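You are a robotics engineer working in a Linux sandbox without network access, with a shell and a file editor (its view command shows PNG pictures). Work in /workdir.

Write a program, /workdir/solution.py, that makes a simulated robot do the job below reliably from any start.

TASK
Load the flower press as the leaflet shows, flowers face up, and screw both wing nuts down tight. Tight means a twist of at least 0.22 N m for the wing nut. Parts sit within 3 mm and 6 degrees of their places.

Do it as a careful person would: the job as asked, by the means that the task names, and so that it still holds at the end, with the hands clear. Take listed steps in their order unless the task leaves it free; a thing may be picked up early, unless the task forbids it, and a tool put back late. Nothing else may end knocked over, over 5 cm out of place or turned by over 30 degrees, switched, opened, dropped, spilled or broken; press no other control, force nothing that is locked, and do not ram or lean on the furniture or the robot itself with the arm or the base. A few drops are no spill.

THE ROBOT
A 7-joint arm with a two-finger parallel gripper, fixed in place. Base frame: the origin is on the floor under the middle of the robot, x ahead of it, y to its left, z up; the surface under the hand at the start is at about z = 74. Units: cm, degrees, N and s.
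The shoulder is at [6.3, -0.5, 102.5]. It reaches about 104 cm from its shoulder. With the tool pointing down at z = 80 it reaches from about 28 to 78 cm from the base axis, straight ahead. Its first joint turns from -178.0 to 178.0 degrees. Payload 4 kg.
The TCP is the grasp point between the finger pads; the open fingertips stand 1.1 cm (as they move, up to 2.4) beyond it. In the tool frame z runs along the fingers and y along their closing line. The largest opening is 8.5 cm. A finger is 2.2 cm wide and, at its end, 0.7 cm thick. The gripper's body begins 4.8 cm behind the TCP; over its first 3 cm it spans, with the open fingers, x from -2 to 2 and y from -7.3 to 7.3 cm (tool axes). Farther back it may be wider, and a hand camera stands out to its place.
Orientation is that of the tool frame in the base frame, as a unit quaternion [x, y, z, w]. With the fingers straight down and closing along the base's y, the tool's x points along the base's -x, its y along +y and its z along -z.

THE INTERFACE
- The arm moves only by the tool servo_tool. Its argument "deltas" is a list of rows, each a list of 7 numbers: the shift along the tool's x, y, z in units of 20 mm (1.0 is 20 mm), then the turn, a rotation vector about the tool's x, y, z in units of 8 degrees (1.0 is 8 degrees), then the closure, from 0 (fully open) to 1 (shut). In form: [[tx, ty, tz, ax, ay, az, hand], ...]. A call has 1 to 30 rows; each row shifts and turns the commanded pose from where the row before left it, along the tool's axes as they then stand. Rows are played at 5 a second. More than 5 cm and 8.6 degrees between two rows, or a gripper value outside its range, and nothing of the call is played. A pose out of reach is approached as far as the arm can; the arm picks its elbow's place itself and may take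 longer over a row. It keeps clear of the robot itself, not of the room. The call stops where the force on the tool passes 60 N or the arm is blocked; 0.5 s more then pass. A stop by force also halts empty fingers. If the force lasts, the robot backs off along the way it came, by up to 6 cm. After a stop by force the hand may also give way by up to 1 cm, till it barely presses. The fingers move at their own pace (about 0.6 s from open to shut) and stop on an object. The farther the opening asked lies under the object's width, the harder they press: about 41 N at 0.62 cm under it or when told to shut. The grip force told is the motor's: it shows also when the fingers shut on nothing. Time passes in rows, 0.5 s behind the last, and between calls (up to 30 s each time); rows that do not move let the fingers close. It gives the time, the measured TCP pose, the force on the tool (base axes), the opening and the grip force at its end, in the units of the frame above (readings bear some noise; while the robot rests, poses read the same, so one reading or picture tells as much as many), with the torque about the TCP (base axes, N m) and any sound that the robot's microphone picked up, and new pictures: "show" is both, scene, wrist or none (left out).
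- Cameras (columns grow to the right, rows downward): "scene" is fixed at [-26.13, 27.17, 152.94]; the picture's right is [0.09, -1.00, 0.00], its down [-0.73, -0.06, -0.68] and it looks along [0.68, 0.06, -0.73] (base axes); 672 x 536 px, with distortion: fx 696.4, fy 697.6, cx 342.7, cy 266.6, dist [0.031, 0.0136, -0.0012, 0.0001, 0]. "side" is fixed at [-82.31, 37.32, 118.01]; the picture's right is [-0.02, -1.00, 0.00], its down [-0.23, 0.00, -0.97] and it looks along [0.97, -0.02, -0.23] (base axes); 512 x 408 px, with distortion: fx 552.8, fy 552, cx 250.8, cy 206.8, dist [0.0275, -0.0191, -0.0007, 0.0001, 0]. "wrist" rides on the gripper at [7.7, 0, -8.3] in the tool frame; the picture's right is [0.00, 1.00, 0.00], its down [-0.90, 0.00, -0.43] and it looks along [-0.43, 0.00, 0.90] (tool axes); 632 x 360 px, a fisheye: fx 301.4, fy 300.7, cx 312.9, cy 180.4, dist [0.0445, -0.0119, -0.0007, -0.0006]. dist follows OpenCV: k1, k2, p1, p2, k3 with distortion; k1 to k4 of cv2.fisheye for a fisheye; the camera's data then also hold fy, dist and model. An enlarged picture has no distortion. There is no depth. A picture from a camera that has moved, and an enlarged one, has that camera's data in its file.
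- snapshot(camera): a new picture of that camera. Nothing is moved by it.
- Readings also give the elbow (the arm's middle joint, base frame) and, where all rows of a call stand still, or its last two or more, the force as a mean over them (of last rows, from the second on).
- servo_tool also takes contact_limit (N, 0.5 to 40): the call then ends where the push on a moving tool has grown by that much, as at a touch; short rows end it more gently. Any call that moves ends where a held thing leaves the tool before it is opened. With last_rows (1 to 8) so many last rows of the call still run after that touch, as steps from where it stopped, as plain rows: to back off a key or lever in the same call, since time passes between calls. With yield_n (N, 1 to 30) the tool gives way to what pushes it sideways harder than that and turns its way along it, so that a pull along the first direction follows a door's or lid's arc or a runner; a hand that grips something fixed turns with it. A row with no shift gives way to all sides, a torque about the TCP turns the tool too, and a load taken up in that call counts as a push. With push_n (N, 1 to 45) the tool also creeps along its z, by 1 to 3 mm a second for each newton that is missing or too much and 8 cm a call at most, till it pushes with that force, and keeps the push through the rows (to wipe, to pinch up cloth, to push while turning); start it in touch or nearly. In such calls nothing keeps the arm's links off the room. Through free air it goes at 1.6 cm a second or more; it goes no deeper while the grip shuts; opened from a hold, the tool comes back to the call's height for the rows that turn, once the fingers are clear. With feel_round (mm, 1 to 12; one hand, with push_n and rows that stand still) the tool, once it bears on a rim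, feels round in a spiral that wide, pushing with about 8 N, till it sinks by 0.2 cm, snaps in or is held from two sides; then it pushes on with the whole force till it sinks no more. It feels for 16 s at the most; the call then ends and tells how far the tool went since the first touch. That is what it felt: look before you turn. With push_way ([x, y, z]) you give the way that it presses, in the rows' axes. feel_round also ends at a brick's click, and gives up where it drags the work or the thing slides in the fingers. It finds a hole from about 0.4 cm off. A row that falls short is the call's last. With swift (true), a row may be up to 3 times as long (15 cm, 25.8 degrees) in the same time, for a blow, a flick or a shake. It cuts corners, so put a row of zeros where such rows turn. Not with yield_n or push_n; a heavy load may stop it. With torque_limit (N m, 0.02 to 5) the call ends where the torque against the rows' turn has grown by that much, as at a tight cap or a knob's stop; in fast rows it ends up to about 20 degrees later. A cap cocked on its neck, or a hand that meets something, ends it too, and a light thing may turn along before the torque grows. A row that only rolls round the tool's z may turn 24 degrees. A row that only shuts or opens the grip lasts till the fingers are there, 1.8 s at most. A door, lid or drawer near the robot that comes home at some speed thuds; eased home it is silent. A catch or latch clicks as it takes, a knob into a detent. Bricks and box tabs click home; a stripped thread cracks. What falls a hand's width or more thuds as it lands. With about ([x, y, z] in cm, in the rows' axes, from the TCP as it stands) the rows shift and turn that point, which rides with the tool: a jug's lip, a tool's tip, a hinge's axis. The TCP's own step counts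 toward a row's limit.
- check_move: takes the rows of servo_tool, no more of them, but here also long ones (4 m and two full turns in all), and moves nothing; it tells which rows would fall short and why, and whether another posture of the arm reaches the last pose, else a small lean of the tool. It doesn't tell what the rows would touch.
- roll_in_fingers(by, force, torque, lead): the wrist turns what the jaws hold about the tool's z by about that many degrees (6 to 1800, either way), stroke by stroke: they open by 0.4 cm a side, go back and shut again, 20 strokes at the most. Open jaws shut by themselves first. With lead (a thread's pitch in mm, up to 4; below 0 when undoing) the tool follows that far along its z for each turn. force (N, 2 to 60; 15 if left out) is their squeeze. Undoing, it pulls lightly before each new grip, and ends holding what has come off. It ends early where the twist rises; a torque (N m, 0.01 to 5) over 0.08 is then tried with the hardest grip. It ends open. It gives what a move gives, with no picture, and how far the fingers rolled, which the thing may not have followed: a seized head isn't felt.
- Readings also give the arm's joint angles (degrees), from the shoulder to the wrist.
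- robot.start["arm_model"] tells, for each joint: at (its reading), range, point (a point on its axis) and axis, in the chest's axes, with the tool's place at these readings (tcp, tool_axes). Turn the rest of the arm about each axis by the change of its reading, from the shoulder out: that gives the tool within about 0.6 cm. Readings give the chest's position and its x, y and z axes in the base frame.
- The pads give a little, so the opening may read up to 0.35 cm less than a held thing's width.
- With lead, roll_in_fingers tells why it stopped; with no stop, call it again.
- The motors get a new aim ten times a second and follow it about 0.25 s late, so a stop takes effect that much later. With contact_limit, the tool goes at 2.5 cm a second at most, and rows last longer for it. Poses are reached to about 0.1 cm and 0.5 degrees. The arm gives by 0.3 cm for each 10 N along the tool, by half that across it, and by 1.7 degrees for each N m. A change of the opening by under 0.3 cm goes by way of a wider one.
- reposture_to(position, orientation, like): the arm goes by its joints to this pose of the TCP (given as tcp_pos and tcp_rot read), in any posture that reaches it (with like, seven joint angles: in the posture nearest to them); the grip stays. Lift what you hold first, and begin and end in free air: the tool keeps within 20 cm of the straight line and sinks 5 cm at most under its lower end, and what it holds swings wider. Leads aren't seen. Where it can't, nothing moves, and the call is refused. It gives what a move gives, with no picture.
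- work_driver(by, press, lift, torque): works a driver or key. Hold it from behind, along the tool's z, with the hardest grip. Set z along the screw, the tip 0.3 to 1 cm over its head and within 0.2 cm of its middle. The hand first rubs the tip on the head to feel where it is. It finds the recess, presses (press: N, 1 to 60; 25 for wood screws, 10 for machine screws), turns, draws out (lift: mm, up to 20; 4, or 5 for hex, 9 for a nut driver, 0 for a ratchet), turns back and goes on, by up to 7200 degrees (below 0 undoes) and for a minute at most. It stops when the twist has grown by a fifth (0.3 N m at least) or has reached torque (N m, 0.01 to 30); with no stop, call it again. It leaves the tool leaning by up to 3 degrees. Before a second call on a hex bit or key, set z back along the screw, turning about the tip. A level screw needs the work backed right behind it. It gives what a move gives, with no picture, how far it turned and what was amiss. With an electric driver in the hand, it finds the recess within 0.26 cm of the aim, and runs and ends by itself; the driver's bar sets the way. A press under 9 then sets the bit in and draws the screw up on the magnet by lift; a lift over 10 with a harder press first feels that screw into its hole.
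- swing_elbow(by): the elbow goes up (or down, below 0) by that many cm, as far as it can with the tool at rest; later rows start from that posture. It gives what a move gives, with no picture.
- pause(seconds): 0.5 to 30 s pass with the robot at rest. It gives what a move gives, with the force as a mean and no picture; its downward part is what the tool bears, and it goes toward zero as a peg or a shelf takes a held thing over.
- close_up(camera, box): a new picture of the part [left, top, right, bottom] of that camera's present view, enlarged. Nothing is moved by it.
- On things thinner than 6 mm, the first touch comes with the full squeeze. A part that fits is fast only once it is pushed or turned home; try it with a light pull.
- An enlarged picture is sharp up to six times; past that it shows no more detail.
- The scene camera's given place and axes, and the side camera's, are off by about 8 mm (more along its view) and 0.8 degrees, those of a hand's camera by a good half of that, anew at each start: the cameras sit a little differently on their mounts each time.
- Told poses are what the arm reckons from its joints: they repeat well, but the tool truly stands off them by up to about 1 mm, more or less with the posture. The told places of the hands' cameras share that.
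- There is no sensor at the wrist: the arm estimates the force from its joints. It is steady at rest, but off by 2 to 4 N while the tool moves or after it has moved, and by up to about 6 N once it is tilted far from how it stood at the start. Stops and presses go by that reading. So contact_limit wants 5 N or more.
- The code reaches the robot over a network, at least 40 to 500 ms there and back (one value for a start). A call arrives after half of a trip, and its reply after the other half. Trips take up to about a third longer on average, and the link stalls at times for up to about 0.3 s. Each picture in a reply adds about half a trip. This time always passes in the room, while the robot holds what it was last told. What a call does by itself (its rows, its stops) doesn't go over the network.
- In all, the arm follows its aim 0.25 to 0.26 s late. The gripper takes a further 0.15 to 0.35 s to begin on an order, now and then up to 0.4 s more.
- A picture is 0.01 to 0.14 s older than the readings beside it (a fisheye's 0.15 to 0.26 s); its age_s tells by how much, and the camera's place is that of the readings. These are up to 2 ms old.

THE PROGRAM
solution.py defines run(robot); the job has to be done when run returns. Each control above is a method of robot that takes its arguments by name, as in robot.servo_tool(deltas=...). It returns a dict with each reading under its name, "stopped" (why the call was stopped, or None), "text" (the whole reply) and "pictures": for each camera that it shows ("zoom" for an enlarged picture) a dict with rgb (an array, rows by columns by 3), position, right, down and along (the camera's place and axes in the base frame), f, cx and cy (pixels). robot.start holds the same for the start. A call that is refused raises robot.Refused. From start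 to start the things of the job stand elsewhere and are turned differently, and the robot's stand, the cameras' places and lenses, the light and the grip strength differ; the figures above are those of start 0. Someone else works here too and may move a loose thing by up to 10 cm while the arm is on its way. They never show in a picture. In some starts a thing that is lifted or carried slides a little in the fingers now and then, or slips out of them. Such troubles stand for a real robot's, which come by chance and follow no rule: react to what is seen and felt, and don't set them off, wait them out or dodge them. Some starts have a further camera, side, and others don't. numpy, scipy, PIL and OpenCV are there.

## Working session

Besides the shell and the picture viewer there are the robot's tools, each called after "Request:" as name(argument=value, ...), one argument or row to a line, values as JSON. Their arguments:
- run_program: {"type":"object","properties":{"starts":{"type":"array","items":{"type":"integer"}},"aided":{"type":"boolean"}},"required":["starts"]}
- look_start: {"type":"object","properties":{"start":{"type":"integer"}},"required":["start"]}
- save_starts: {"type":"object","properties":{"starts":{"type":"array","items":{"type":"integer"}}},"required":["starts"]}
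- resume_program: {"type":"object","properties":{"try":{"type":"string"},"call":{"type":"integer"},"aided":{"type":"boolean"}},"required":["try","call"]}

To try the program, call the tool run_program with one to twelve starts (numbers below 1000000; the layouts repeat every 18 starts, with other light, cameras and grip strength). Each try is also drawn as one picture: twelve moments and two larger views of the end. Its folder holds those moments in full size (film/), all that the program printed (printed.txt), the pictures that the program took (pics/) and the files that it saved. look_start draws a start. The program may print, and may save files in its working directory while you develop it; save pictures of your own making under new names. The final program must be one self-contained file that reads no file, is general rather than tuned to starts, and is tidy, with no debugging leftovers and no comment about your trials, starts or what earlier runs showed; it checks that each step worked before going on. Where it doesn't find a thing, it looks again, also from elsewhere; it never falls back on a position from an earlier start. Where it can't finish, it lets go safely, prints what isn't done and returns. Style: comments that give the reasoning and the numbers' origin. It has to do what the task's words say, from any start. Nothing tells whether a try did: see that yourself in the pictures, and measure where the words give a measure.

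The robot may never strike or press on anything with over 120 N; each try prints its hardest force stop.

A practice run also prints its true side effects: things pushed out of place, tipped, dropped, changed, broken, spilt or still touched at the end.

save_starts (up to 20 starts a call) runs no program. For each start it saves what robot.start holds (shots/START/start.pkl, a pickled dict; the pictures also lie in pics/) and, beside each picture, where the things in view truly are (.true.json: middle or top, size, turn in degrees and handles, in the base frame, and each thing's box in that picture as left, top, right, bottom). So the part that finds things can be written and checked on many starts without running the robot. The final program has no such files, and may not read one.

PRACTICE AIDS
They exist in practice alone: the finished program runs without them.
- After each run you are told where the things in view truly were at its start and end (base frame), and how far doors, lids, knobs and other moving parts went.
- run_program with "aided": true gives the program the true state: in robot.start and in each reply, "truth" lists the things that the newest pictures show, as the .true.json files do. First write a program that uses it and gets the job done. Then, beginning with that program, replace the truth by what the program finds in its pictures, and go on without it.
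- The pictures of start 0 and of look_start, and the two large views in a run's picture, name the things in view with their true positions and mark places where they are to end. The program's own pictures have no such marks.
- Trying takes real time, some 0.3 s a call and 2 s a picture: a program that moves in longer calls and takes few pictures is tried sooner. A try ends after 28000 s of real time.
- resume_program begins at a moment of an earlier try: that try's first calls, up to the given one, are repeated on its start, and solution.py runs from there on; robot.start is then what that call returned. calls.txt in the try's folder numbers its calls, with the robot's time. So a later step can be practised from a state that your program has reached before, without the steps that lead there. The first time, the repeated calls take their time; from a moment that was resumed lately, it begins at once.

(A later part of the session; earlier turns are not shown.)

Request:
run_program(
  starts=[19,20,23,24,26,27],
)

```text
start 19: the program ran to its end; ended at 10 s after 7 calls; force stops 0; side effects: none; picture: runs/015_start19/film.png
truly, at the start (base frame, cm): felt pad middle [24.9, 39.0, 76.2], turned -45.0 degrees; yellow flower card middle [62.4, 12.9, 76.1], turned -45.0 degrees; felt pad middle [30.5, 44.7, 76.2], turned -45.0 degrees; blue flower card middle [56.7, 7.2, 76.1], turned -45.0 degrees; felt pad middle [36.2, 50.3, 76.2], turned -45.0 degrees; pink flower card middle [68.0, 18.5, 76.1], turned -45.0 degrees; felt pad middle [41.9, 56.0, 76.2], turned -45.0 degrees; press lid middle [73.7, 24.2, 76.5], turned -45.0 degrees; rubber buffer middle [50.7, 45.7, 75.6], turned 125.0 degrees; washer middle [44.7, 31.0, 76.2], turned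 135.0 degrees; rubber buffer middle [60.5, 39.0, 75.6], turned -86.0 degrees; washer middle [48.6, 27.0, 76.2], turned 135.0 degrees; wing nut middle [36.2, 30.8, 76.1], turned -176.0 degrees; wing nut middle [73.4, 10.3, 76.1], turned -140.0 degrees
truly, at the end (base frame, cm): felt pad middle [24.9, 39.0, 76.2], turned -45.0 degrees; yellow flower card middle [62.4, 12.9, 76.1], turned -45.0 degrees; felt pad middle [30.5, 44.7, 76.2], turned -45.0 degrees; blue flower card middle [56.7, 7.2, 76.1], turned -45.0 degrees; felt pad middle [36.2, 50.3, 76.2], turned -45.0 degrees; pink flower card middle [68.0, 18.5, 76.1], turned -45.0 degrees; felt pad middle [41.9, 56.0, 76.2], turned -45.0 degrees; press lid middle [73.7, 24.2, 76.5], turned -45.0 degrees; rubber buffer middle [50.7, 45.7, 75.6], turned 125.0 degrees; washer middle [44.7, 31.0, 76.2], turned 135.0 degrees; rubber buffer middle [60.5, 39.0, 75.6], turned -86.0 degrees; washer middle [48.6, 27.0, 76.2], turned 135.0 degrees; wing nut middle [36.2, 30.8, 76.1], turned -176.0 degrees; wing nut middle [73.4, 10.3, 76.1], turned -140.0 degrees; press base middle [53.4, 35.7, 78.5], turned -45.0 degrees; press board middle [56.9, 39.2, 75.1], turned -45.0 degrees
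#3 Trying again: the arm stopped short (None).
#5 Trying again: the arm stopped short (None).
#7 Stopped: the arm stopped short (None). Not done: felt pad, yellow card, felt pad, blue card, felt pad, pink card, felt pad, lid, buffer, buffer, washer, washer, wing nut, wing nut.
#7 end cpu 2

start 20: the program ran to its end; ended at 1585 s after 853 calls; force stops 0; side effects: press base tipped; picture: runs/015_start20/film.png
truly, at the start (base frame, cm): felt pad middle [21.4, 49.6, 76.2], turned -45.0 degrees; yellow flower card middle [58.8, 23.5, 76.1], turned -45.0 degrees; felt pad middle [27.0, 55.3, 76.2], turned -45.0 degrees; blue flower card middle [53.2, 17.8, 76.1], turned -45.0 degrees; felt pad middle [32.7, 61.0, 76.2], turned -45.0 degrees; pink flower card middle [64.5, 29.1, 76.1], turned -45.0 degrees; felt pad middle [38.3, 66.6, 76.2], turned -45.0 degrees; press lid middle [70.1, 34.8, 76.5], turned -45.0 degrees; rubber buffer middle [29.1, 39.4, 75.6], turned -154.0 degrees; washer middle [41.2, 41.6, 76.2], turned 135.0 degrees; rubber buffer middle [58.8, 37.8, 75.6], turned 142.0 degrees; washer middle [45.1, 37.6, 76.2], turned 135.0 degrees; wing nut middle [35.1, 43.0, 76.1], turned -60.0 degrees; wing nut middle [47.0, 57.7, 76.1], turned 132.0 degrees; press base middle [49.9, 46.3, 78.5], turned -45.0 degrees
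truly, at the end (base frame, cm): felt pad middle [46.6, 39.1, 78.1], turned -3.0 degrees; yellow flower card middle [46.5, 40.7, 78.7], turned -3.0 degrees; felt pad middle [46.5, 39.8, 78.4], turned -3.0 degrees; blue flower card middle [46.6, 40.1, 78.5], turned -3.0 degrees; felt pad middle [46.6, 41.1, 78.8], turned -3.0 degrees; pink flower card middle [46.5, 39.5, 78.2], turned -3.0 degrees; felt pad middle [46.6, 40.4, 78.6], turned -3.0 degrees; press lid middle [46.4, 38.5, 77.8], turned -3.0 degrees; rubber buffer middle [52.3, 37.3, 77.6], turned 132.0 degrees; washer middle [40.5, 37.5, 77.4], turned 180.0 degrees; rubber buffer middle [40.5, 38.0, 77.6], turned 178.0 degrees; washer middle [52.2, 36.8, 77.4], turned 179.0 degrees; wing nut middle [52.2, 35.9, 77.0], turned -85.0 degrees; wing nut middle [40.4, 36.5, 77.1], turned 113.0 degrees; press base middle [46.5, 39.4, 78.3], turned -3.0 degrees; press board middle [53.4, 49.9, 75.1], turned -45.0 degrees
#119 Trying again: the arm stopped short (stopped in row 12: the held thing left the tool; the commanded pose is now the measured one).
#147 Trying again: the blue card has slipped from the fingers.
#199 Trying again: the blue card has slipped from the fingers.
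#430 Trying again: no wing nut is in sight.
#630 Trying again: the wing nut does not sit square on its stud.
#676 Trying again: no wing nut is in sight.
#728 Trying again: the arm stopped short (stopped in row 23: the held thing left the tool; the commanded pose is now the measured one).
#762 Trying again: the arm stopped short (stopped in row 11: the held thing left the tool; the commanded pose is now the measured one).
#790 Trying again: the wing nut is no longer where it was.
#821 Trying again: the wing nut is no longer where it was.
#851 Stopped: the fingers did not close on the wing nut. Not done: wing nut.
#853 end cpu 210

start 23: the program crashed; ended at 1005 s after 558 calls; force stops 0; side effects: none; picture: runs/015_start23/film.png
truly, at the start (base frame, cm): felt pad middle [28.4, 35.5, 76.2], turned -45.0 degrees; yellow flower card middle [65.9, 9.3, 76.1], turned -45.0 degrees; felt pad middle [34.1, 41.2, 76.2], turned -45.0 degrees; blue flower card middle [60.2, 3.7, 76.1], turned -45.0 degrees; felt pad middle [39.7, 46.8, 76.2], turned -45.0 degrees; pink flower card middle [71.6, 15.0, 76.1], turned -45.0 degrees; felt pad middle [45.4, 52.5, 76.2], turned -45.0 degrees; press lid middle [77.2, 20.6, 76.5], turned -45.0 degrees; rubber buffer middle [49.1, 39.3, 75.6], turned -25.0 degrees; washer middle [48.2, 27.4, 76.2], turned 135.0 degrees; rubber buffer middle [52.8, 19.2, 75.6], turned 145.0 degrees; washer middle [52.2, 23.5, 76.2], turned 135.0 degrees; wing nut middle [37.7, 24.8, 76.1], turned -141.0 degrees; wing nut middle [38.7, 18.0, 74.9], turned -85.0 degrees; press base middle [56.9, 32.2, 78.5], turned -45.0 degrees; press board middle [60.5, 35.7, 75.1], turned -45.0 degrees
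truly, at the end (base frame, cm): felt pad middle [56.9, 32.2, 78.9], turned -45.0 degrees; yellow flower card middle [56.8, 32.2, 77.1], turned -45.0 degrees; felt pad middle [56.9, 32.2, 78.2], turned -45.0 degrees; blue flower card middle [56.9, 32.1, 77.8], turned -45.0 degrees; felt pad middle [56.8, 32.2, 76.8], turned -45.0 degrees; pink flower card middle [56.9, 32.2, 78.5], turned -45.0 degrees; felt pad middle [56.9, 32.2, 77.5], turned -44.0 degrees; press lid middle [56.8, 32.1, 79.6], turned -45.0 degrees; rubber buffer middle [52.7, 36.3, 80.5], turned -21.0 degrees; washer middle [52.7, 36.3, 81.0], turned 145.0 degrees; rubber buffer middle [61.0, 28.1, 80.5], turned 139.0 degrees; washer middle [61.0, 28.0, 81.0], turned 143.0 degrees; wing nut middle [52.7, 36.3, 82.0], turned -59.0 degrees; wing nut middle [61.1, 28.0, 82.0], turned 12.0 degrees; press base middle [56.9, 32.2, 78.5], turned -45.0 degrees; press board middle [60.5, 35.7, 75.1], turned -45.0 degrees
#159 Trying again: the pink card has slipped from the fingers.
#323 Trying again: the wing nut is no longer where it was.
#536 Trying again: the wing nut does not sit square on its stud.
#558 end cpu 106
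Traceback (most recent call last):
  File "solution.py", line 1703, in run
    try: _run(_trace(robot))
         ~~~~^^^^^^^^^^^^^^^
  File "solution.py", line 1610, in run
    job.load()
    ~~~~~~~~^^
  File "solution.py", line 1593, in load
    insist(self.check_first_nut, 3)
    ~~~~~~^^^^^^^^^^^^^^^^^^^^^^^^^
  File "solution.py", line 1600, in insist
    return step(attempt)
  File "solution.py", line 1683, in g
    try: return f(self,*a,**k)
                ~^^^^^^^^^^^^^
  File "solution.py", line 1585, in check_first_nut
    at = self.find_nut(-STUD_X, self.fitted[-2].at[2, 3], self.look_at_seat(-STUD_X, 3, attempt))
  File "solution.py", line 1475, in find_nut
    shape, place = SHAPES["wing nut"], np.append(self.seat(x)[:2, 3], z)
                                                 ~~~~~~~~~^^^
  File "solution.py", line 1236, in seat
    return self.press @ shift(x, 0, BASE_THICK + sum(THICKNESS[part.name] for part in under))
                                                 ~~~^^^^^^^^^^^^^^^^^^^^^^^^^^^^^^^^^^^^^^^^
  File "solution.py", line 1236, in <genexpr>
    return self.press @ shift(x, 0, BASE_THICK + sum(THICKNESS[part.name] for part in under))
                                                     ~~~~~~~~~^^^^^^^^^^^
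KeyError: 'wing nut'

start 24: the program ran to its end; ended at 1124 s after 449 calls; force stops 0; side effects: none; picture: runs/015_start24/film.png
truly, at the start (base frame, cm): felt pad middle [24.9, 32.0, 76.2], turned -45.0 degrees; yellow flower card middle [62.4, 5.8, 76.1], turned -45.0 degrees; felt pad middle [30.5, 37.6, 76.2], turned -45.0 degrees; blue flower card middle [56.7, 0.1, 76.1], turned -45.0 degrees; felt pad middle [36.2, 43.3, 76.2], turned -45.0 degrees; pink flower card middle [68.0, 11.5, 76.1], turned -45.0 degrees; felt pad middle [41.9, 48.9, 76.2], turned -45.0 degrees; press lid middle [73.7, 17.1, 76.5], turned -45.0 degrees; rubber buffer middle [54.6, 12.7, 75.6], turned 134.0 degrees; washer middle [44.7, 23.9, 76.2], turned 135.0 degrees; rubber buffer middle [45.5, 15.5, 75.6], turned -54.0 degrees; washer middle [48.6, 19.9, 76.2], turned 135.0 degrees; wing nut middle [42.8, 31.2, 76.1], turned 18.0 degrees; wing nut middle [45.5, 10.5, 76.1], turned -46.0 degrees; press base middle [53.4, 28.6, 78.5], turned -45.0 degrees; press board middle [56.9, 32.2, 75.1], turned -45.0 degrees
truly, at the end (base frame, cm): felt pad middle [53.3, 28.7, 78.2], turned -45.0 degrees; yellow flower card middle [53.4, 28.6, 77.1], turned -45.0 degrees; felt pad middle [53.4, 28.6, 77.5], turned -44.0 degrees; blue flower card middle [53.4, 28.7, 77.8], turned -45.0 degrees; felt pad middle [53.3, 28.6, 76.8], turned -45.0 degrees; pink flower card middle [53.4, 28.6, 78.5], turned -45.0 degrees; felt pad middle [56.5, 32.5, 76.1], turned -45.0 degrees; press lid middle [73.7, 17.1, 76.5], turned -45.0 degrees; rubber buffer middle [54.6, 12.7, 75.6], turned 134.0 degrees; washer middle [44.7, 23.9, 76.2], turned 135.0 degrees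; rubber buffer middle [45.5, 15.5, 75.6], turned -54.0 degrees; washer middle [48.6, 19.9, 76.2], turned 135.0 degrees; wing nut middle [42.8, 31.2, 76.1], turned 18.0 degrees; wing nut middle [45.5, 10.5, 76.1], turned -46.0 degrees; press base middle [53.4, 28.7, 78.5], turned -45.0 degrees; press board middle [56.9, 32.2, 75.1], turned -45.0 degrees
#102 Trying again: the felt pad has slipped from the fingers.
#204 Trying again: no felt pad is in sight.
#224 Trying again: no room to take the felt pad.
#267 Trying again: no room to take the felt pad.
#311 Trying again: no felt pad is in sight.
#360 Trying again: no room to take the felt pad.
#404 Trying again: no room to take the felt pad.
#448 Stopped: no felt pad is in sight. Not done: felt pad, lid, buffer, buffer, washer, washer, wing nut, wing nut.
#449 end cpu 323

start 26: the program crashed; ended at 1039 s after 547 calls; force stops 0; side effects: none; picture: runs/015_start26/film.png
truly, at the start (base frame, cm): felt pad middle [17.8, 39.0, 76.2], turned -45.0 degrees; yellow flower card middle [55.3, 12.9, 76.1], turned -45.0 degrees; felt pad middle [23.5, 44.7, 76.2], turned -45.0 degrees; blue flower card middle [49.6, 7.2, 76.1], turned -45.0 degrees; felt pad middle [29.1, 50.3, 76.2], turned -45.0 degrees; pink flower card middle [61.0, 18.5, 76.1], turned -45.0 degrees; felt pad middle [34.8, 56.0, 76.2], turned -45.0 degrees; press lid middle [66.6, 24.2, 76.5], turned -45.0 degrees; rubber buffer middle [36.0, 25.7, 75.6], turned 16.0 degrees; washer middle [37.6, 31.0, 76.2], turned 135.0 degrees; rubber buffer middle [48.4, 45.0, 75.6], turned 128.0 degrees; washer middle [41.6, 27.0, 76.2], turned 135.0 degrees; wing nut middle [49.3, 22.6, 76.1], turned 77.0 degrees; wing nut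 middle [54.0, 26.5, 76.1], turned 11.0 degrees; press base middle [46.3, 35.7, 78.5], turned -45.0 degrees; press board middle [49.9, 39.2, 75.1], turned -45.0 degrees
truly, at the end (base frame, cm): felt pad middle [46.2, 35.8, 78.9], turned -45.0 degrees; yellow flower card middle [46.3, 35.8, 77.1], turned -45.0 degrees; felt pad middle [46.3, 35.7, 78.2], turned -45.0 degrees; blue flower card middle [46.3, 35.8, 77.8], turned -45.0 degrees; felt pad middle [46.2, 35.8, 76.8], turned -45.0 degrees; pink flower card middle [46.3, 35.7, 78.5], turned -45.0 degrees; felt pad middle [46.3, 35.8, 77.5], turned -45.0 degrees; press lid middle [46.3, 35.8, 79.6], turned -45.0 degrees; rubber buffer middle [50.4, 31.6, 80.5], turned 23.0 degrees; washer middle [42.1, 39.9, 81.0], turned 141.0 degrees; rubber buffer middle [42.1, 39.9, 80.5], turned 130.0 degrees; washer middle [50.4, 31.6, 81.0], turned 132.0 degrees; wing nut middle [42.1, 39.9, 82.0], turned 134.0 degrees; wing nut middle [50.4, 31.6, 82.0], turned 41.0 degrees; press base middle [46.3, 35.7, 78.5], turned -45.0 degrees; press board middle [49.9, 39.3, 75.1], turned -45.0 degrees
#419 Trying again: no wing nut is in sight.
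#547 end cpu 84
Traceback (most recent call last):
  File "solution.py", line 1703, in run
    try: _run(_trace(robot))
         ~~~~^^^^^^^^^^^^^^^
  File "solution.py", line 1610, in run
    job.load()
    ~~~~~~~~^^
  File "solution.py", line 1593, in load
    insist(self.check_first_nut, 3)
    ~~~~~~^^^^^^^^^^^^^^^^^^^^^^^^^
  File "solution.py", line 1600, in insist
    return step(attempt)
  File "solution.py", line 1683, in g
    try: return f(self,*a,**k)
                ~^^^^^^^^^^^^^
  File "solution.py", line 1585, in check_first_nut
    at = self.find_nut(-STUD_X, self.fitted[-2].at[2, 3], self.look_at_seat(-STUD_X, 3, attempt))
  File "solution.py", line 1475, in find_nut
    shape, place = SHAPES["wing nut"], np.append(self.seat(x)[:2, 3], z)
                                                 ~~~~~~~~~^^^
  File "solution.py", line 1236, in seat
    return self.press @ shift(x, 0, BASE_THICK + sum(THICKNESS[part.name] for part in under))
                                                 ~~~^^^^^^^^^^^^^^^^^^^^^^^^^^^^^^^^^^^^^^^^
  File "solution.py", line 1236, in <genexpr>
    return self.press @ shift(x, 0, BASE_THICK + sum(THICKNESS[part.name] for part in under))
                                                     ~~~~~~~~~^^^^^^^^^^^
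KeyError: 'wing nut'

start 27: the program ran to its end; ended at 781 s after 427 calls; force stops 1, the hardest at 60 N; side effects: press lid is still touched; picture: runs/015_start27/film.png
truly, at the start (base frame, cm): felt pad middle [17.8, 53.2, 76.2], turned -45.0 degrees; yellow flower card middle [55.3, 27.0, 76.1], turned -45.0 degrees; felt pad middle [23.5, 58.8, 76.2], turned -45.0 degrees; blue flower card middle [49.6, 21.4, 76.1], turned -45.0 degrees; felt pad middle [29.1, 64.5, 76.2], turned -45.0 degrees; pink flower card middle [61.0, 32.7, 76.1], turned -45.0 degrees; felt pad middle [34.8, 70.1, 76.2], turned -45.0 degrees; press lid middle [66.6, 38.3, 76.5], turned -45.0 degrees; rubber buffer middle [58.7, 49.6, 75.6], turned 128.0 degrees; washer middle [37.6, 45.1, 76.2], turned 135.0 degrees; rubber buffer middle [26.7, 45.0, 75.6], turned -173.0 degrees; washer middle [41.6, 41.2, 76.2], turned 135.0 degrees; wing nut middle [45.0, 61.7, 76.1], turned -26.0 degrees; wing nut middle [41.2, 35.5, 76.1], turned 169.0 degrees
truly, at the end (base frame, cm): felt pad middle [41.3, 43.4, 79.8], turned 44.0 degrees; yellow flower card middle [41.8, 43.1, 78.1], turned 44.0 degrees; felt pad middle [41.5, 43.2, 79.1], turned 44.0 degrees; blue flower card middle [41.6, 43.2, 78.8], turned 44.0 degrees; felt pad middle [41.8, 43.1, 77.8], turned 44.0 degrees; pink flower card middle [41.5, 43.3, 79.5], turned 44.0 degrees; felt pad middle [41.7, 43.1, 78.5], turned 44.0 degrees; press lid middle [41.2, 43.4, 80.5], turned 44.0 degrees; rubber buffer middle [36.9, 39.3, 80.9], turned -115.0 degrees; washer middle [36.8, 39.4, 81.4], turned -97.0 degrees; rubber buffer middle [45.3, 47.7, 81.7], turned -73.0 degrees; washer middle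 [45.2, 47.7, 82.2], turned -125.0 degrees; wing nut middle [36.5, 39.6, 82.7], turned 159.0 degrees; wing nut middle [41.2, 35.5, 76.1], turned 169.0 degrees; press base middle [41.5, 43.3, 79.5], turned 44.0 degrees; press board middle [49.9, 53.4, 75.1], turned -45.0 degrees
#335 Trying again: the wing nut does not sit square on its stud.
#418 Trying again: the arm stopped short (stopped in row 28: the force on the tool passed its limit at 60 N (the readings are from after the stop); the commanded pose is now the measured one).
#421 Trying again: the arm stopped short (None).
#422 Trying again: the arm stopped short (None).
#423 Trying again: the arm stopped short (stopped in row 7: the held thing left the tool; the commanded pose is now the measured one).
#425 Trying again: the arm stopped short (None).
#426 Stopped: the arm stopped short (None). Not done: wing nut, wing nut.
#427 end cpu 85
```

```bash
cd /workdir; wc -l src/*.py; cat src/g_job.py
```

```text
  181 src/a_geometry.py
   94 src/b_models.py
  147 src/c_vision.py
  249 src/d_finding.py
  165 src/e_arm.py
  163 src/f_planning.py
  451 src/g_job.py
  166 src/h_nuts.py
 1616 total


# ---------------------------------------------------------------- the job

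# The leaflet's steps 2 to 12, as (part, its place along the press).
STEPS = [(name, 0) for name in ("felt pad", "yellow card", "felt pad", "blue card", "felt pad", "pink card",
                                "felt pad", "lid")]
STEPS += [(name, x) for name in ("buffer", "washer", "wing nut") for x in (-STUD_X, STUD_X)]
# Hand camera views that cover the board, as the tool's x, y and heading on it, 23 cm up. Each column of
# risers is seen with three headings and from four places, which the camera's calibration needs.
SURVEY = [(-17, -6, 180), (-19, -9, 90), (-11, -6, 0), (17, -6, 0), (19, -9, 90), (11, -6, 180), (0, -7, 90)]
TRIES = 7
SEEN = 0.6
FIRST_ROLL = -155
STOP_TWIST = 0.4
CLEAR_HEIGHT = 15
STACK_TOP = BASE_THICK + sum(THICKNESS.get(name, 0) for name, x in STEPS if x >= 0)
CLEAR_OF_WINGS = WING_SPAN + 1.1
SQUEEZE = {"felt pad": 0.25, "yellow card": 0.2, "blue card": 0.2, "pink card": 0.2, "lid": 0.35, "buffer": 0.6,
           "washer": 0.45, "wing nut": 1.3}


class Job:
    def __init__(self, robot):
        self.robot, self.arm = robot, Arm(robot)
        self.board = self.press = self.held = None
        self.loose, self.fitted = [], []

    # ------------------------------------------------------------ getting about

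    def solids(self, without=None):
        return ([solid.placed(self.board) for solid in BOARD] + [solid.placed(self.press) for solid in PRESS]
                + [solid for part in self.loose + self.fitted if part is not without for solid in part.solids])

    def ground(self, without=None):
        return Ground(self.board, self.solids(without))

    def travel(self, target):
        """To the target in a straight line if that keeps 2 cm off everything, else up, across and down."""
        arm, ground = self.arm, self.ground()
        points = np.vstack([hand_points(round(arm.gap, 1))[0][::8], hand_points(round(arm.gap, 1))[1]] + [
            apply(self.held.at, solid.skin(1)) for solid in (self.held.shape.solids if self.held else [])])
        lifts = [(tool[2, 3], ground.lift(tool, points, 2) + 1.5) for tool in arm.path(arm.tool, target, 1.5)]
        height = max([z + lift for z, lift in lifts if lift > 0], default=0)
        over = [arm.drawn_in(shift(z=height - end[2, 3]) @ end) for end in (arm.tool, target) if end[2, 3] < height]
        arm.go(*over, target, stride=3 if self.held else 4.5)

    def look(self, point, radius, without=None):
        """A close-up that knows what else may hide the things round the point."""
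        view = self.arm.look(point, radius)
        line = np.linspace(point, view.eye, 12)
        view.screens += [solid.placed(shift(z=-0.1)) for solid in self.solids(without)
                         if (line @ solid.normals.T - solid.offsets).max(axis=1).min() < radius]
        return view

    def views_of(self, point, radius, without=None, attempt=0):
        """Two close-ups of a ball round the point, from 7 cm apart; a later attempt takes them from elsewhere."""
        arm, ground, solids = self.arm, self.ground(), self.solids(without)
        outward = unit(np.cross(point - arm.shoulder, EZ))
        ball = point + raised(circle(1, corners=6), 0.2)
        options = []
        for lean, way in itertools.product((0, 12, 24, 36), range(0, 360, 30)):
            centred = shift(*point) @ turn(outward, lean) @ pointing_down((0, 0, 0), heading(self.board[:3, 0]) + way)
            pair = [centred @ shift(-3.5, y, -5 - radius) for y in (-3.5, 3.5)]
            if all(arm.reaches(tool, 135) and ground.hand_lift(tool, OPEN) < -1 for tool in pair):
                hidden = sum(solid.hides(ball, (tool @ arm.mount)[:3, 3]).mean() for tool in pair for solid in solids)
                options.append((lean / 12 + 4 * hidden + angle_between(centred[:3, 0], arm.tool[:3, 0]) / 120, pair))
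        if not options:
            raise Setback("a place is out of the hand camera's reach")
        views = []
        for tool in sorted(options, key=lambda option: option[0])[3 * attempt % len(options)][1]:
            self.travel(tool)
            views.append(self.look(point, radius, without))
        return views

    # ------------------------------------------------------------ finding things

    def find_board(self):
        """Roughly, from the plates that a fixed camera shows; if need be with the arm out of its way."""
        pictures = self.robot.start["pictures"]
        for aside in (-25, 50, None):
            for camera in [name for name in ("scene", "side") if name in pictures]:
                view = undistorted(pictures[camera])
                z = TABLE_TOP + BOARD_THICK
                middle = view.on_level(view.centre, z + 1.1) if camera == "scene" else (*self.arm.tool[:2, 3], z + 1.1)
                with contextlib.suppress(Setback):
                    return self.place_board(find_plates(view, level(middle), 55), z)
            if aside:
                self.arm.go(turn(EZ, aside) @ self.arm.tool)
                pictures = {"scene": self.arm.ask("snapshot", camera="scene")["pictures"]["scene"]}
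        raise Setback("the board with the press is not in sight")

    def place_board(self, plates, z):
        board, count = board_from_plates(plates, z)
        if count < 4:
            raise Setback("too few plates lie as the board holds them")
        self.board = self.press = board

    def wide_views(self, attempt=0):
        """The board from above; a later attempt sees it from other places."""
        self.arm.grip(OPEN)
        places = SURVEY if apply(inverse(self.board), self.arm.tool[:3, 3])[0] < 0 else SURVEY[::-1]
        dx, dy = [(0, 0), (4, -5), (-4, -3)][attempt % 3]
        views = []
        for x, y, way in places:
            self.travel(self.arm.drawn_in(self.board @ pointing_down((x + dx, y + dy, 23), way)))
            views.append(self.arm.look(apply(self.arm.tool, (0, 0, 22)), 30))
        return views

    def calibrate(self, attempt):
        """Finds the hand camera's true mount and colour cast and the board's exact place; returns the views."""
        arm = self.arm
        views = self.wide_views(attempt)
        plates = [seen for seen in self.plates_in(views) if len(seen) > 1]
        self.place_board([seen[0][1] for seen in plates], self.board[2, 3])
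        mount, miss = solve_mount(plates)
        if miss > 0.6:
            raise Setback("the hand camera's views do not agree")
        # Turning the hand cannot tell the camera's place along the tool, but the fingertips in the picture do.
        arm.mount = mount
        arm.grip(6.0)
        view = arm.look(apply(arm.tool, (1, 0, 1)), 5)
        view.screens = []
        at, share = fit(fingertip_shape(arm.gap), view.tool, [view], 0.8, [0, 0, 1, 0, 0, 0])
        if share < 0.5:
            raise Setback("the fingertips do not show clearly")
        arm.grip(OPEN)
        arm.mount = inverse(at) @ view.tool @ mount
        # Half of the plates are grey felt, and the others' colours lie to both sides of that.
        red, blue = np.median([self.looks(seen)[:2] for seen in plates], axis=0)
        arm.white = arm.white * np.exp([red, 0, -blue])
        return [arm.view(view.picture) for view in views]

    def plates_in(self, views, heights=(1.1,)):
        """The sightings of all loose plates."""
        frames = [self.board @ shift(0, -5, z) for z in heights]
        return [seen for seen in sight_plates(views, frames, 40)
                if np.linalg.norm((inverse(self.press) @ seen[0][1])[:2, 3]) > 2]

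    @staticmethod
    def looks(seen):
        """A plate's colours in its darkest view, as glare bleaches them, and its pattern."""
        return np.append(min((looks for _, _, looks in seen), key=lambda looks: looks[0])[1:3],
                         np.mean([looks[3] for _, _, looks in seen]))

    def wanted(self, names):
        """One entry for each part with one of these names that is not in the press yet."""
        return [name for name, _ in STEPS[len(self.fitted):] if name in names]

    def note_plates(self, views):
        plates, names = self.plates_in(views), self.wanted(PLATES)
        self.loose = [part for part in self.loose if part.name not in PLATES]
        if plates and names:
            unlike = np.array([[np.linalg.norm(self.looks(seen) - LOOKS[name]) for name in names] for seen in plates])
            for row, column in zip(*linear_sum_assignment(unlike ** 2)):
                name, seen = names[column], plates[row]
                at, share = best_of(fit(SHAPES[name], face @ shift(z=-THICKNESS[name]), [view for view, _, _ in seen],
                                        0.4, [1, 1, 1, 5, 5, 5]) for _, face, _ in seen)
                if share > 0.55 and unlike[row, column] < 0.25:
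                    self.loose.append(Part(name, levelled(at)))

    def note_small(self, views, name, attempt):
        self.loose = [part for part in self.loose if part.name != name]
        missing = len(self.wanted([name]))

        def on_press(place):
            return np.abs(apply(inverse(self.press), place)[:2] / (8, 3)).max() < 1

        # A part that has slipped from the fingers may lie on the stack as well as on the board.
        low = [place for place in find_small(views, name, self.board @ shift(0, -5, 0.6), 40) if not on_press(place)]
        high = [place for place in find_small(views, name, self.seat(0) @ shift(z=0.6), 10) if on_press(place)
                and all(np.linalg.norm(place - part.middle) > 1.2 for part in self.fitted if part.name == name)]
        for place in low[:missing] + high[:1] + low[missing:missing + 2]:
            if missing:
                with contextlib.suppress(Setback):
                    part = self.inspect(name, place, attempt)
                    if all(np.linalg.norm(part.middle - other.middle) > 0.4 for other in self.loose + self.fitted):
                        self.loose.append(part)
                        missing -= 1

    def inspect(self, name, place, attempt=0):
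        """The small part that lies near this place, with its exact pose."""
        shape = SHAPES[name]
        views = self.views_of(place, 3.5, attempt=attempt)
        if name == "washer":
            rings = [search(shape, level(place), view, [1.2, 1.2, 0, 0, 0, 0], 0.06) for view in views]
            middle = meeting_point(views, [view.project(ring[:3, 3] + 0.2 * EZ) for view, ring in zip(views, rings)])
            guesses = [(level(middle - 0.2 * EZ), 0)]
        else:
            guesses = poses_by_silhouette(views, name, place)
        spread = [1, 1, 1, 20, 20, 20 * (name == "wing nut")]
        fits = [(*fit(shape, at, views, 0.2, spread), overlap) for at, overlap in guesses]
        at = max(fits, key=lambda entry: entry[1] + entry[2])[0]
        # Two views tell which way up it lies. But the arm's error of up to 1 mm differs between them, so its
        # size in a single view gives the better height.
        at, share = best_of(fit(shape, at, [view], 0.2, spread) for view in views)
        if share < SEEN:
            raise Setback(f"the {name} does not show clearly")
        if name != "wing nut":  # a ring has no heading of its own: its x is laid level
            at = at if at[2, 2] > 0 else at @ shift(z=THICKNESS[name]) @ turn(EX, 180)
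            x = np.cross(EZ, at[:3, 2]) if tilt_of(at) > 5 else self.board[:3, 0]
            at = at @ turn(EZ, heading(x @ at[:3, :3]))
        return Part(name, levelled(at))

    def survey(self, names, attempt):
        views = self.wide_views(attempt)
        if set(names) & set(PLATES):
            self.note_plates(views)
        for name in names:
            if name not in PLATES:
                self.note_small(views, name, attempt)

    def prepare(self, attempt):
        views = self.calibrate(attempt)
        self.note_plates(views)
        if self.loose:
            self.place_board([part.at for part in self.loose], np.median([part.at[2, 3] for part in self.loose]) - RISER_HEIGHT)
        self.find_studs(attempt)
        for name in ("buffer", "washer", "wing nut"):
            self.note_small(views, name, attempt)

    def find_studs(self, attempt):
        views = self.views_of(apply(self.press, (0, 0, STUD_TOP - 2)), 8.5, attempt=attempt)
        for view in views:
            view.screens = view.screens[:8]
        at = search(STUDS, self.press, views[0], [0.4, 0.4, 0, 0, 0, 2], 0.06)
        at, share = fit(STUDS, at, views, 0.12, [1, 1, 0.02, 0, 0, 5])
        if share < 0.5:
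            raise Setback("the studs do not show clearly")
        self.press = at

    # ------------------------------------------------------------ moving a part

    def seat(self, x):
        """Where the next part comes to rest at this place along the press."""
        under = [part for part, (_, place) in zip(self.fitted, STEPS) if place in (0, x)]
        return self.press @ shift(x, 0, BASE_THICK + sum(THICKNESS[part.name] for part in under))

    def release_pose(self, hold, seat, ground):
        """The pose at which the held part is let go on the studs, or None if the hand cannot bring it there.

        A nut is set on the stud's tip. Other parts go down till the fingertips are just over the stack.
        """
        arm, tip = self.arm, self.press[2, 3] + STUD_TOP
        if angle_between(hold.at[:3, 2], -EZ) > (8 if hold.name == "wing nut" else 45 if hold.name in PLATES else 30):
            return None
        if hold.name == "wing nut":
            at = shift(z=tip - seat[2, 3]) @ seat
            return at @ turn(EZ, arm.roll(hold.tool(at)) - FIRST_ROLL)
        options = [seat] if hold.name in PLATES else [seat @ turn(EZ, way) for way in range(0, 360, 20)]
        for at in sorted(options, key=lambda at: angle_between(hold.tool(at)[:3, 0], arm.tool[:3, 0])):
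            at = shift(z=max(0.0, hold.lift(ground, at)) + 0.1) @ at
            if at[2, 3] < tip - 0.3 and all(arm.reaches(shift(z=z) @ hold.tool(at), 140) for z in (0, 6)):
                return at
        return None

    def take(self, part, seat):
        arm, ground = self.arm, self.ground(without=part)
        # The part's own height is known better than the board's, so what it lies on is set to meet it.
        sunk = ground.lift(part.at, part.shape.corners, 0)
        if abs(sunk) < 0.2:
            ground.to_board = shift(z=sunk) @ ground.to_board

        def next_step(hold):
            if self.release_pose(hold, seat, ground) is not None:
                return 0
            lean = hold.lean_left()
            return 6 if lean is None else 1.5 + lean / 16

        hold, tool = choose_grasp(part, arm, ground, next_step)
        arm.grip(hold.opening)
        self.travel(tool @ shift(z=-3))
        view = self.look(part.middle, part.shape.radius + 1, without=part)
        at, share = fit(part.shape, part.at, [view], 0.25, [1, 1, 1, 5, 5, 5 * (part.name not in RINGS)])
        if share < SEEN:
            raise Setback(f"the {part.name} is no longer where it was")
        tool, part.at = levelled(at) @ inverse(part.at) @ tool, levelled(at)
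        if arm.creep(tool @ shift(z=-0.15)):
            raise Setback(f"the fingers met something on the way to the {part.name}")
        arm.settle(tool)
        arm.grip(hold.width - SQUEEZE[part.name])
        if not arm.gripping or abs(arm.gap - hold.width) > 0.5:
            raise Setback(f"the fingers did not close on the {part.name}")
        error = inverse(arm.tool) @ tool
        hold.at = shift(error[0, 3], 0, error[2, 3]) @ hold.at
        self.loose.remove(part)
        self.held = hold
        arm.go(shift(z=3) @ arm.tool, stride=1)

    def look_in_hand(self):
        """Finds the held part anew, as it may have slid or swung between the pads; returns the view."""
        arm, hold = self.arm, self.held
        if not arm.gripping:
            raise Setback(f"the {hold.name} has slipped from the fingers")
        plate, at = hold.name in PLATES, arm.tool @ hold.at
        if hold.name in RINGS:  # like the other parts, it then has its y along the closing line
            at = at @ turn(EZ, heading(hold.at[1, :3]) - 90)
        view = arm.look(apply(at, hold.shape.middle) - (0 if plate else 0.8 * EZ), 9 if plate else 3.4)
        closing = np.eye(3)[np.abs(arm.tool[:3, 1] @ at[:3, :3]).argmax()]
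        spread = [1, 1, 1, *20 * closing + 4] * np.append(np.ones(5), hold.name not in RINGS)
        fits = [fit(hold.shape, at, [view], 0.2, spread)]
        if fits[0][1] < 0.8:
            swings = [closing * step * (4 if plate else 12) for step in range(-6, 7)]
            for swing in swings + [EZ * spin for spin in (-30, -15, 15, 30) if hold.name == "wing nut"]:
                near = search(hold.shape, at @ nudged(hold.shape, [0, 0, 0, *swing])[0], view,
                              [*1.5 * (1 - closing), 0, 0, 0], 0.1)
                near, share = fit(hold.shape, near, [view], 0.2, spread)
                # A washer swung by 70 degrees has the same outline again, so the smaller swing is preferred.
                fits.append((near, share - 0.002 * angle_between(near[:3, 2], at[:3, 2])))
        found, share = best_of(fits)
        if share < SEEN - 0.1:
            raise Setback(f"the {hold.name} does not show in the hand")
        hold.at = inverse(view.tool) @ found
        return view

    def sight_stud(self, tool, x):
        """From this pose, drawn back till the camera sees past the held part, finds both that and the stud anew."""
        arm, hold = self.arm, self.held
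        tip = apply(self.press, raised(circle(0.6, (x, 0), 8), STUD_TOP))
        for _ in range(10):
            if not any(solid.placed(tool @ hold.at).hides(tip, (tool @ arm.mount)[:3, 3]).any() for solid in hold.shape.solids):
                break
            tool = shift(*-0.3 * unit(tool[:3, 0] * (1, 1, 0))) @ tool
        self.travel(tool)
        view = self.look_in_hand()
        view.screens += [solid.placed(view.tool @ hold.at) for solid in hold.shape.solids]
        stud = search(STUD, self.press @ shift(x), view, [0.2, 0.2, 0, 0, 0, 0], 0.03)
        stud, share = fit(STUD, stud, [view], 0.06, [1, 1, 0, 0, 0, 0])
        if share > 0.5:
            self.press = stud @ shift(-x)

    def thread_on(self, x):
        """Brings the held part down over the stud or studs; says whether the hand could hold it that way."""
        arm, hold, plate = self.arm, self.held, self.held.name in PLATES
        for _ in range(4):
            end = self.release_pose(hold, self.seat(x), self.ground())
            if end is None:
                return False

            def tool_at(height):
                """The tool's pose that has the part's underside so far over the studs' tips."""
                return hold.tool(shift(z=self.press[2, 3] + STUD_TOP + height - end[2, 3]) @ end)

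            planned = hold.at
            if plate:
                self.travel(tool_at(2))
                self.look_in_hand()
            else:
                self.sight_stud(tool_at(2), x)
            if angle_between(hold.at[:3, 2], planned[:3, 2]) > 5:  # it has swung, so the hand leans and looks again
                continue
            end = self.release_pose(hold, self.seat(x), self.ground())
            if end is None:
                return False
            arm.go(tool_at(0.3), stride=1)
            arm.settle(tool_at(0.25))
            if self.start_nut(x) if hold.name == "wing nut" else self.slide_down(end):
                return True
            arm.go(shift(z=2) @ arm.tool, stride=1)
        raise Setback(f"the {hold.name} does not go onto the studs")

    def slide_down(self, end):
        """Lowers the held part over the studs' tips and on to its end pose; says whether it went on."""
        arm, hold, before = self.arm, self.held, self.held.at
        rest = max(0.0, self.press[2, 3] + STUD_TOP - 1 - end[2, 3])
        # A part that misses a stud is stopped by it, or gives way in the fingers; 1 cm down that shows.
        if arm.creep(hold.tool(shift(z=rest) @ end), stride=0.2, limit=6):
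            return False
        self.look_in_hand()
        gave = apply(hold.at, hold.shape.middle) - apply(before, hold.shape.middle)
        if np.linalg.norm(gave) > 0.35 or angle_between(hold.at[:3, 2], before[:3, 2]) > (2.5 if hold.name in PLATES else 9):
            return False
        hold.at = before
        if rest:
            arm.creep(hold.tool(end))
        return True

    def let_go(self, rise=3):
        """Opens and rises; returns the part as it was left."""
        hold, self.held = self.held, None
        part = Part(hold.name, self.arm.tool @ hold.at)
        self.arm.grip(hold.opening)
        if rise:
            self.arm.go(shift(z=rise) @ self.arm.tool, stride=1.5)
        return part

    def lay_down(self):
        """Sets the held part on a free place, upright if the hand can turn it so far, to take it anew."""
        arm, hold, ground = self.arm, self.held, self.ground()
        if hold.name in PLATES:
            places = [(self.board @ shift(x, y, RISER_HEIGHT), [np.eye(4)]) for x, y in RISERS]
        else:
            lean = hold.lean_left()
            if lean is None:
                # It stays as it hangs under upright fingers, closing toward the robot: the hand can then lean
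                # along the board, where it has the most room.
                ways = [pointing_down((0, 0, 0), way) @ pose(hold.at[:3, :3]) for way in (0, 180)]
            else:
                ways = [turn(EZ, way) @ hold.resting(lean) for way in range(0, 360, 30)]
            places = [(self.board @ shift(x, y), ways) for x in range(-12, 13, 2) for y in range(-18, 3, 2)]
        room = hold.shape.corners * (1, 1, 0) if hold.name in PLATES else np.zeros((1, 3))
        options = []
        for place, ways in places:
            if ground.lift(place, room, 0.8 if hold.name in PLATES else 2.8) < 0.1:
                for way in ways:
                    at = place @ shift(z=0.05 - apply(way, hold.shape.corners)[:, 2].min()) @ way
                    rise, tool = max(0.0, hold.lift(ground, at)), hold.tool(at)
                    if rise < hold.drop + 0.1 and arm.reaches(tool, 135) and arm.reaches(shift(z=6) @ tool, 135):
                        cost = distance(place, self.board @ shift(y=-13)) / 20 + abs(arm.roll(tool)) / 150 + 3 * rise
                        options.append((cost, shift(z=rise) @ tool))
        if not options:
            raise Setback(f"no free place for the {hold.name}")
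        tool = min(options, key=lambda option: option[0])[1]
        self.travel(shift(z=2) @ tool)
        if not arm.creep(tool):
            arm.settle(tool)
        return self.let_go()

    def look_at_seat(self, x, radius, attempt):
        """A close-up from over the press; a later attempt has the light from another side."""
        arm = self.arm
        arm.grip(OPEN)
        way = heading(arm.tool[:3, 0]) if attempt == 0 else heading(self.press[:3, 0]) + 90 * attempt
        for way in (way, way + 90, way + 180):
            over = pointing_down(apply(self.press, (x, 0, STUD_TOP + 7)), way) @ shift(-2)
            if arm.reaches(over, 160):
                break
        self.travel(over)
        return arm.look(apply(self.press, (x, 0, STUD_TOP - 1.5)), radius)

    def check_seated(self, name, x, attempt):
        """The pose of the plate or ring, if it lies on its seat."""
        seat, plate = self.seat(x), name in PLATES
        view = self.look_at_seat(x, 9 if plate else 3, attempt)
        if plate:
            press, share = fit(STUDS, self.press, [view], 0.15, [1, 1, 0, 0, 0, 5])
            if share > 0.5:
                self.press, seat = press, press @ inverse(self.press) @ seat
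        at, share = fit(SHAPES[name], seat, [view], 0.15, [1, 1, 0.3, 1, 1, 5 * plate])
        # The part under it has the same outline, so the colour on top has to be the right one as well.
        face = at @ shift(z=THICKNESS[name])
        if plate:
            under = self.fitted[-1].name if self.fitted else "lid"  # the base is of the lid's wood
            looks = plate_looks(view, face)[1:]
            right = np.linalg.norm(looks - LOOKS[name]) < np.linalg.norm(looks - LOOKS[under])
        else:
            redness = np.median(sample(tint(view, "buffer"), view.project(apply(face, raised(circle(0.65), 0)))[None]))
            right = (redness > 0.25) == (name == "buffer")
        if share < 0.4 or distance(at, seat) > 0.3 or tilt_of(at) > 2.5 or not right:
            raise Setback(f"the {name} does not lie on its seat")
        return seat
```

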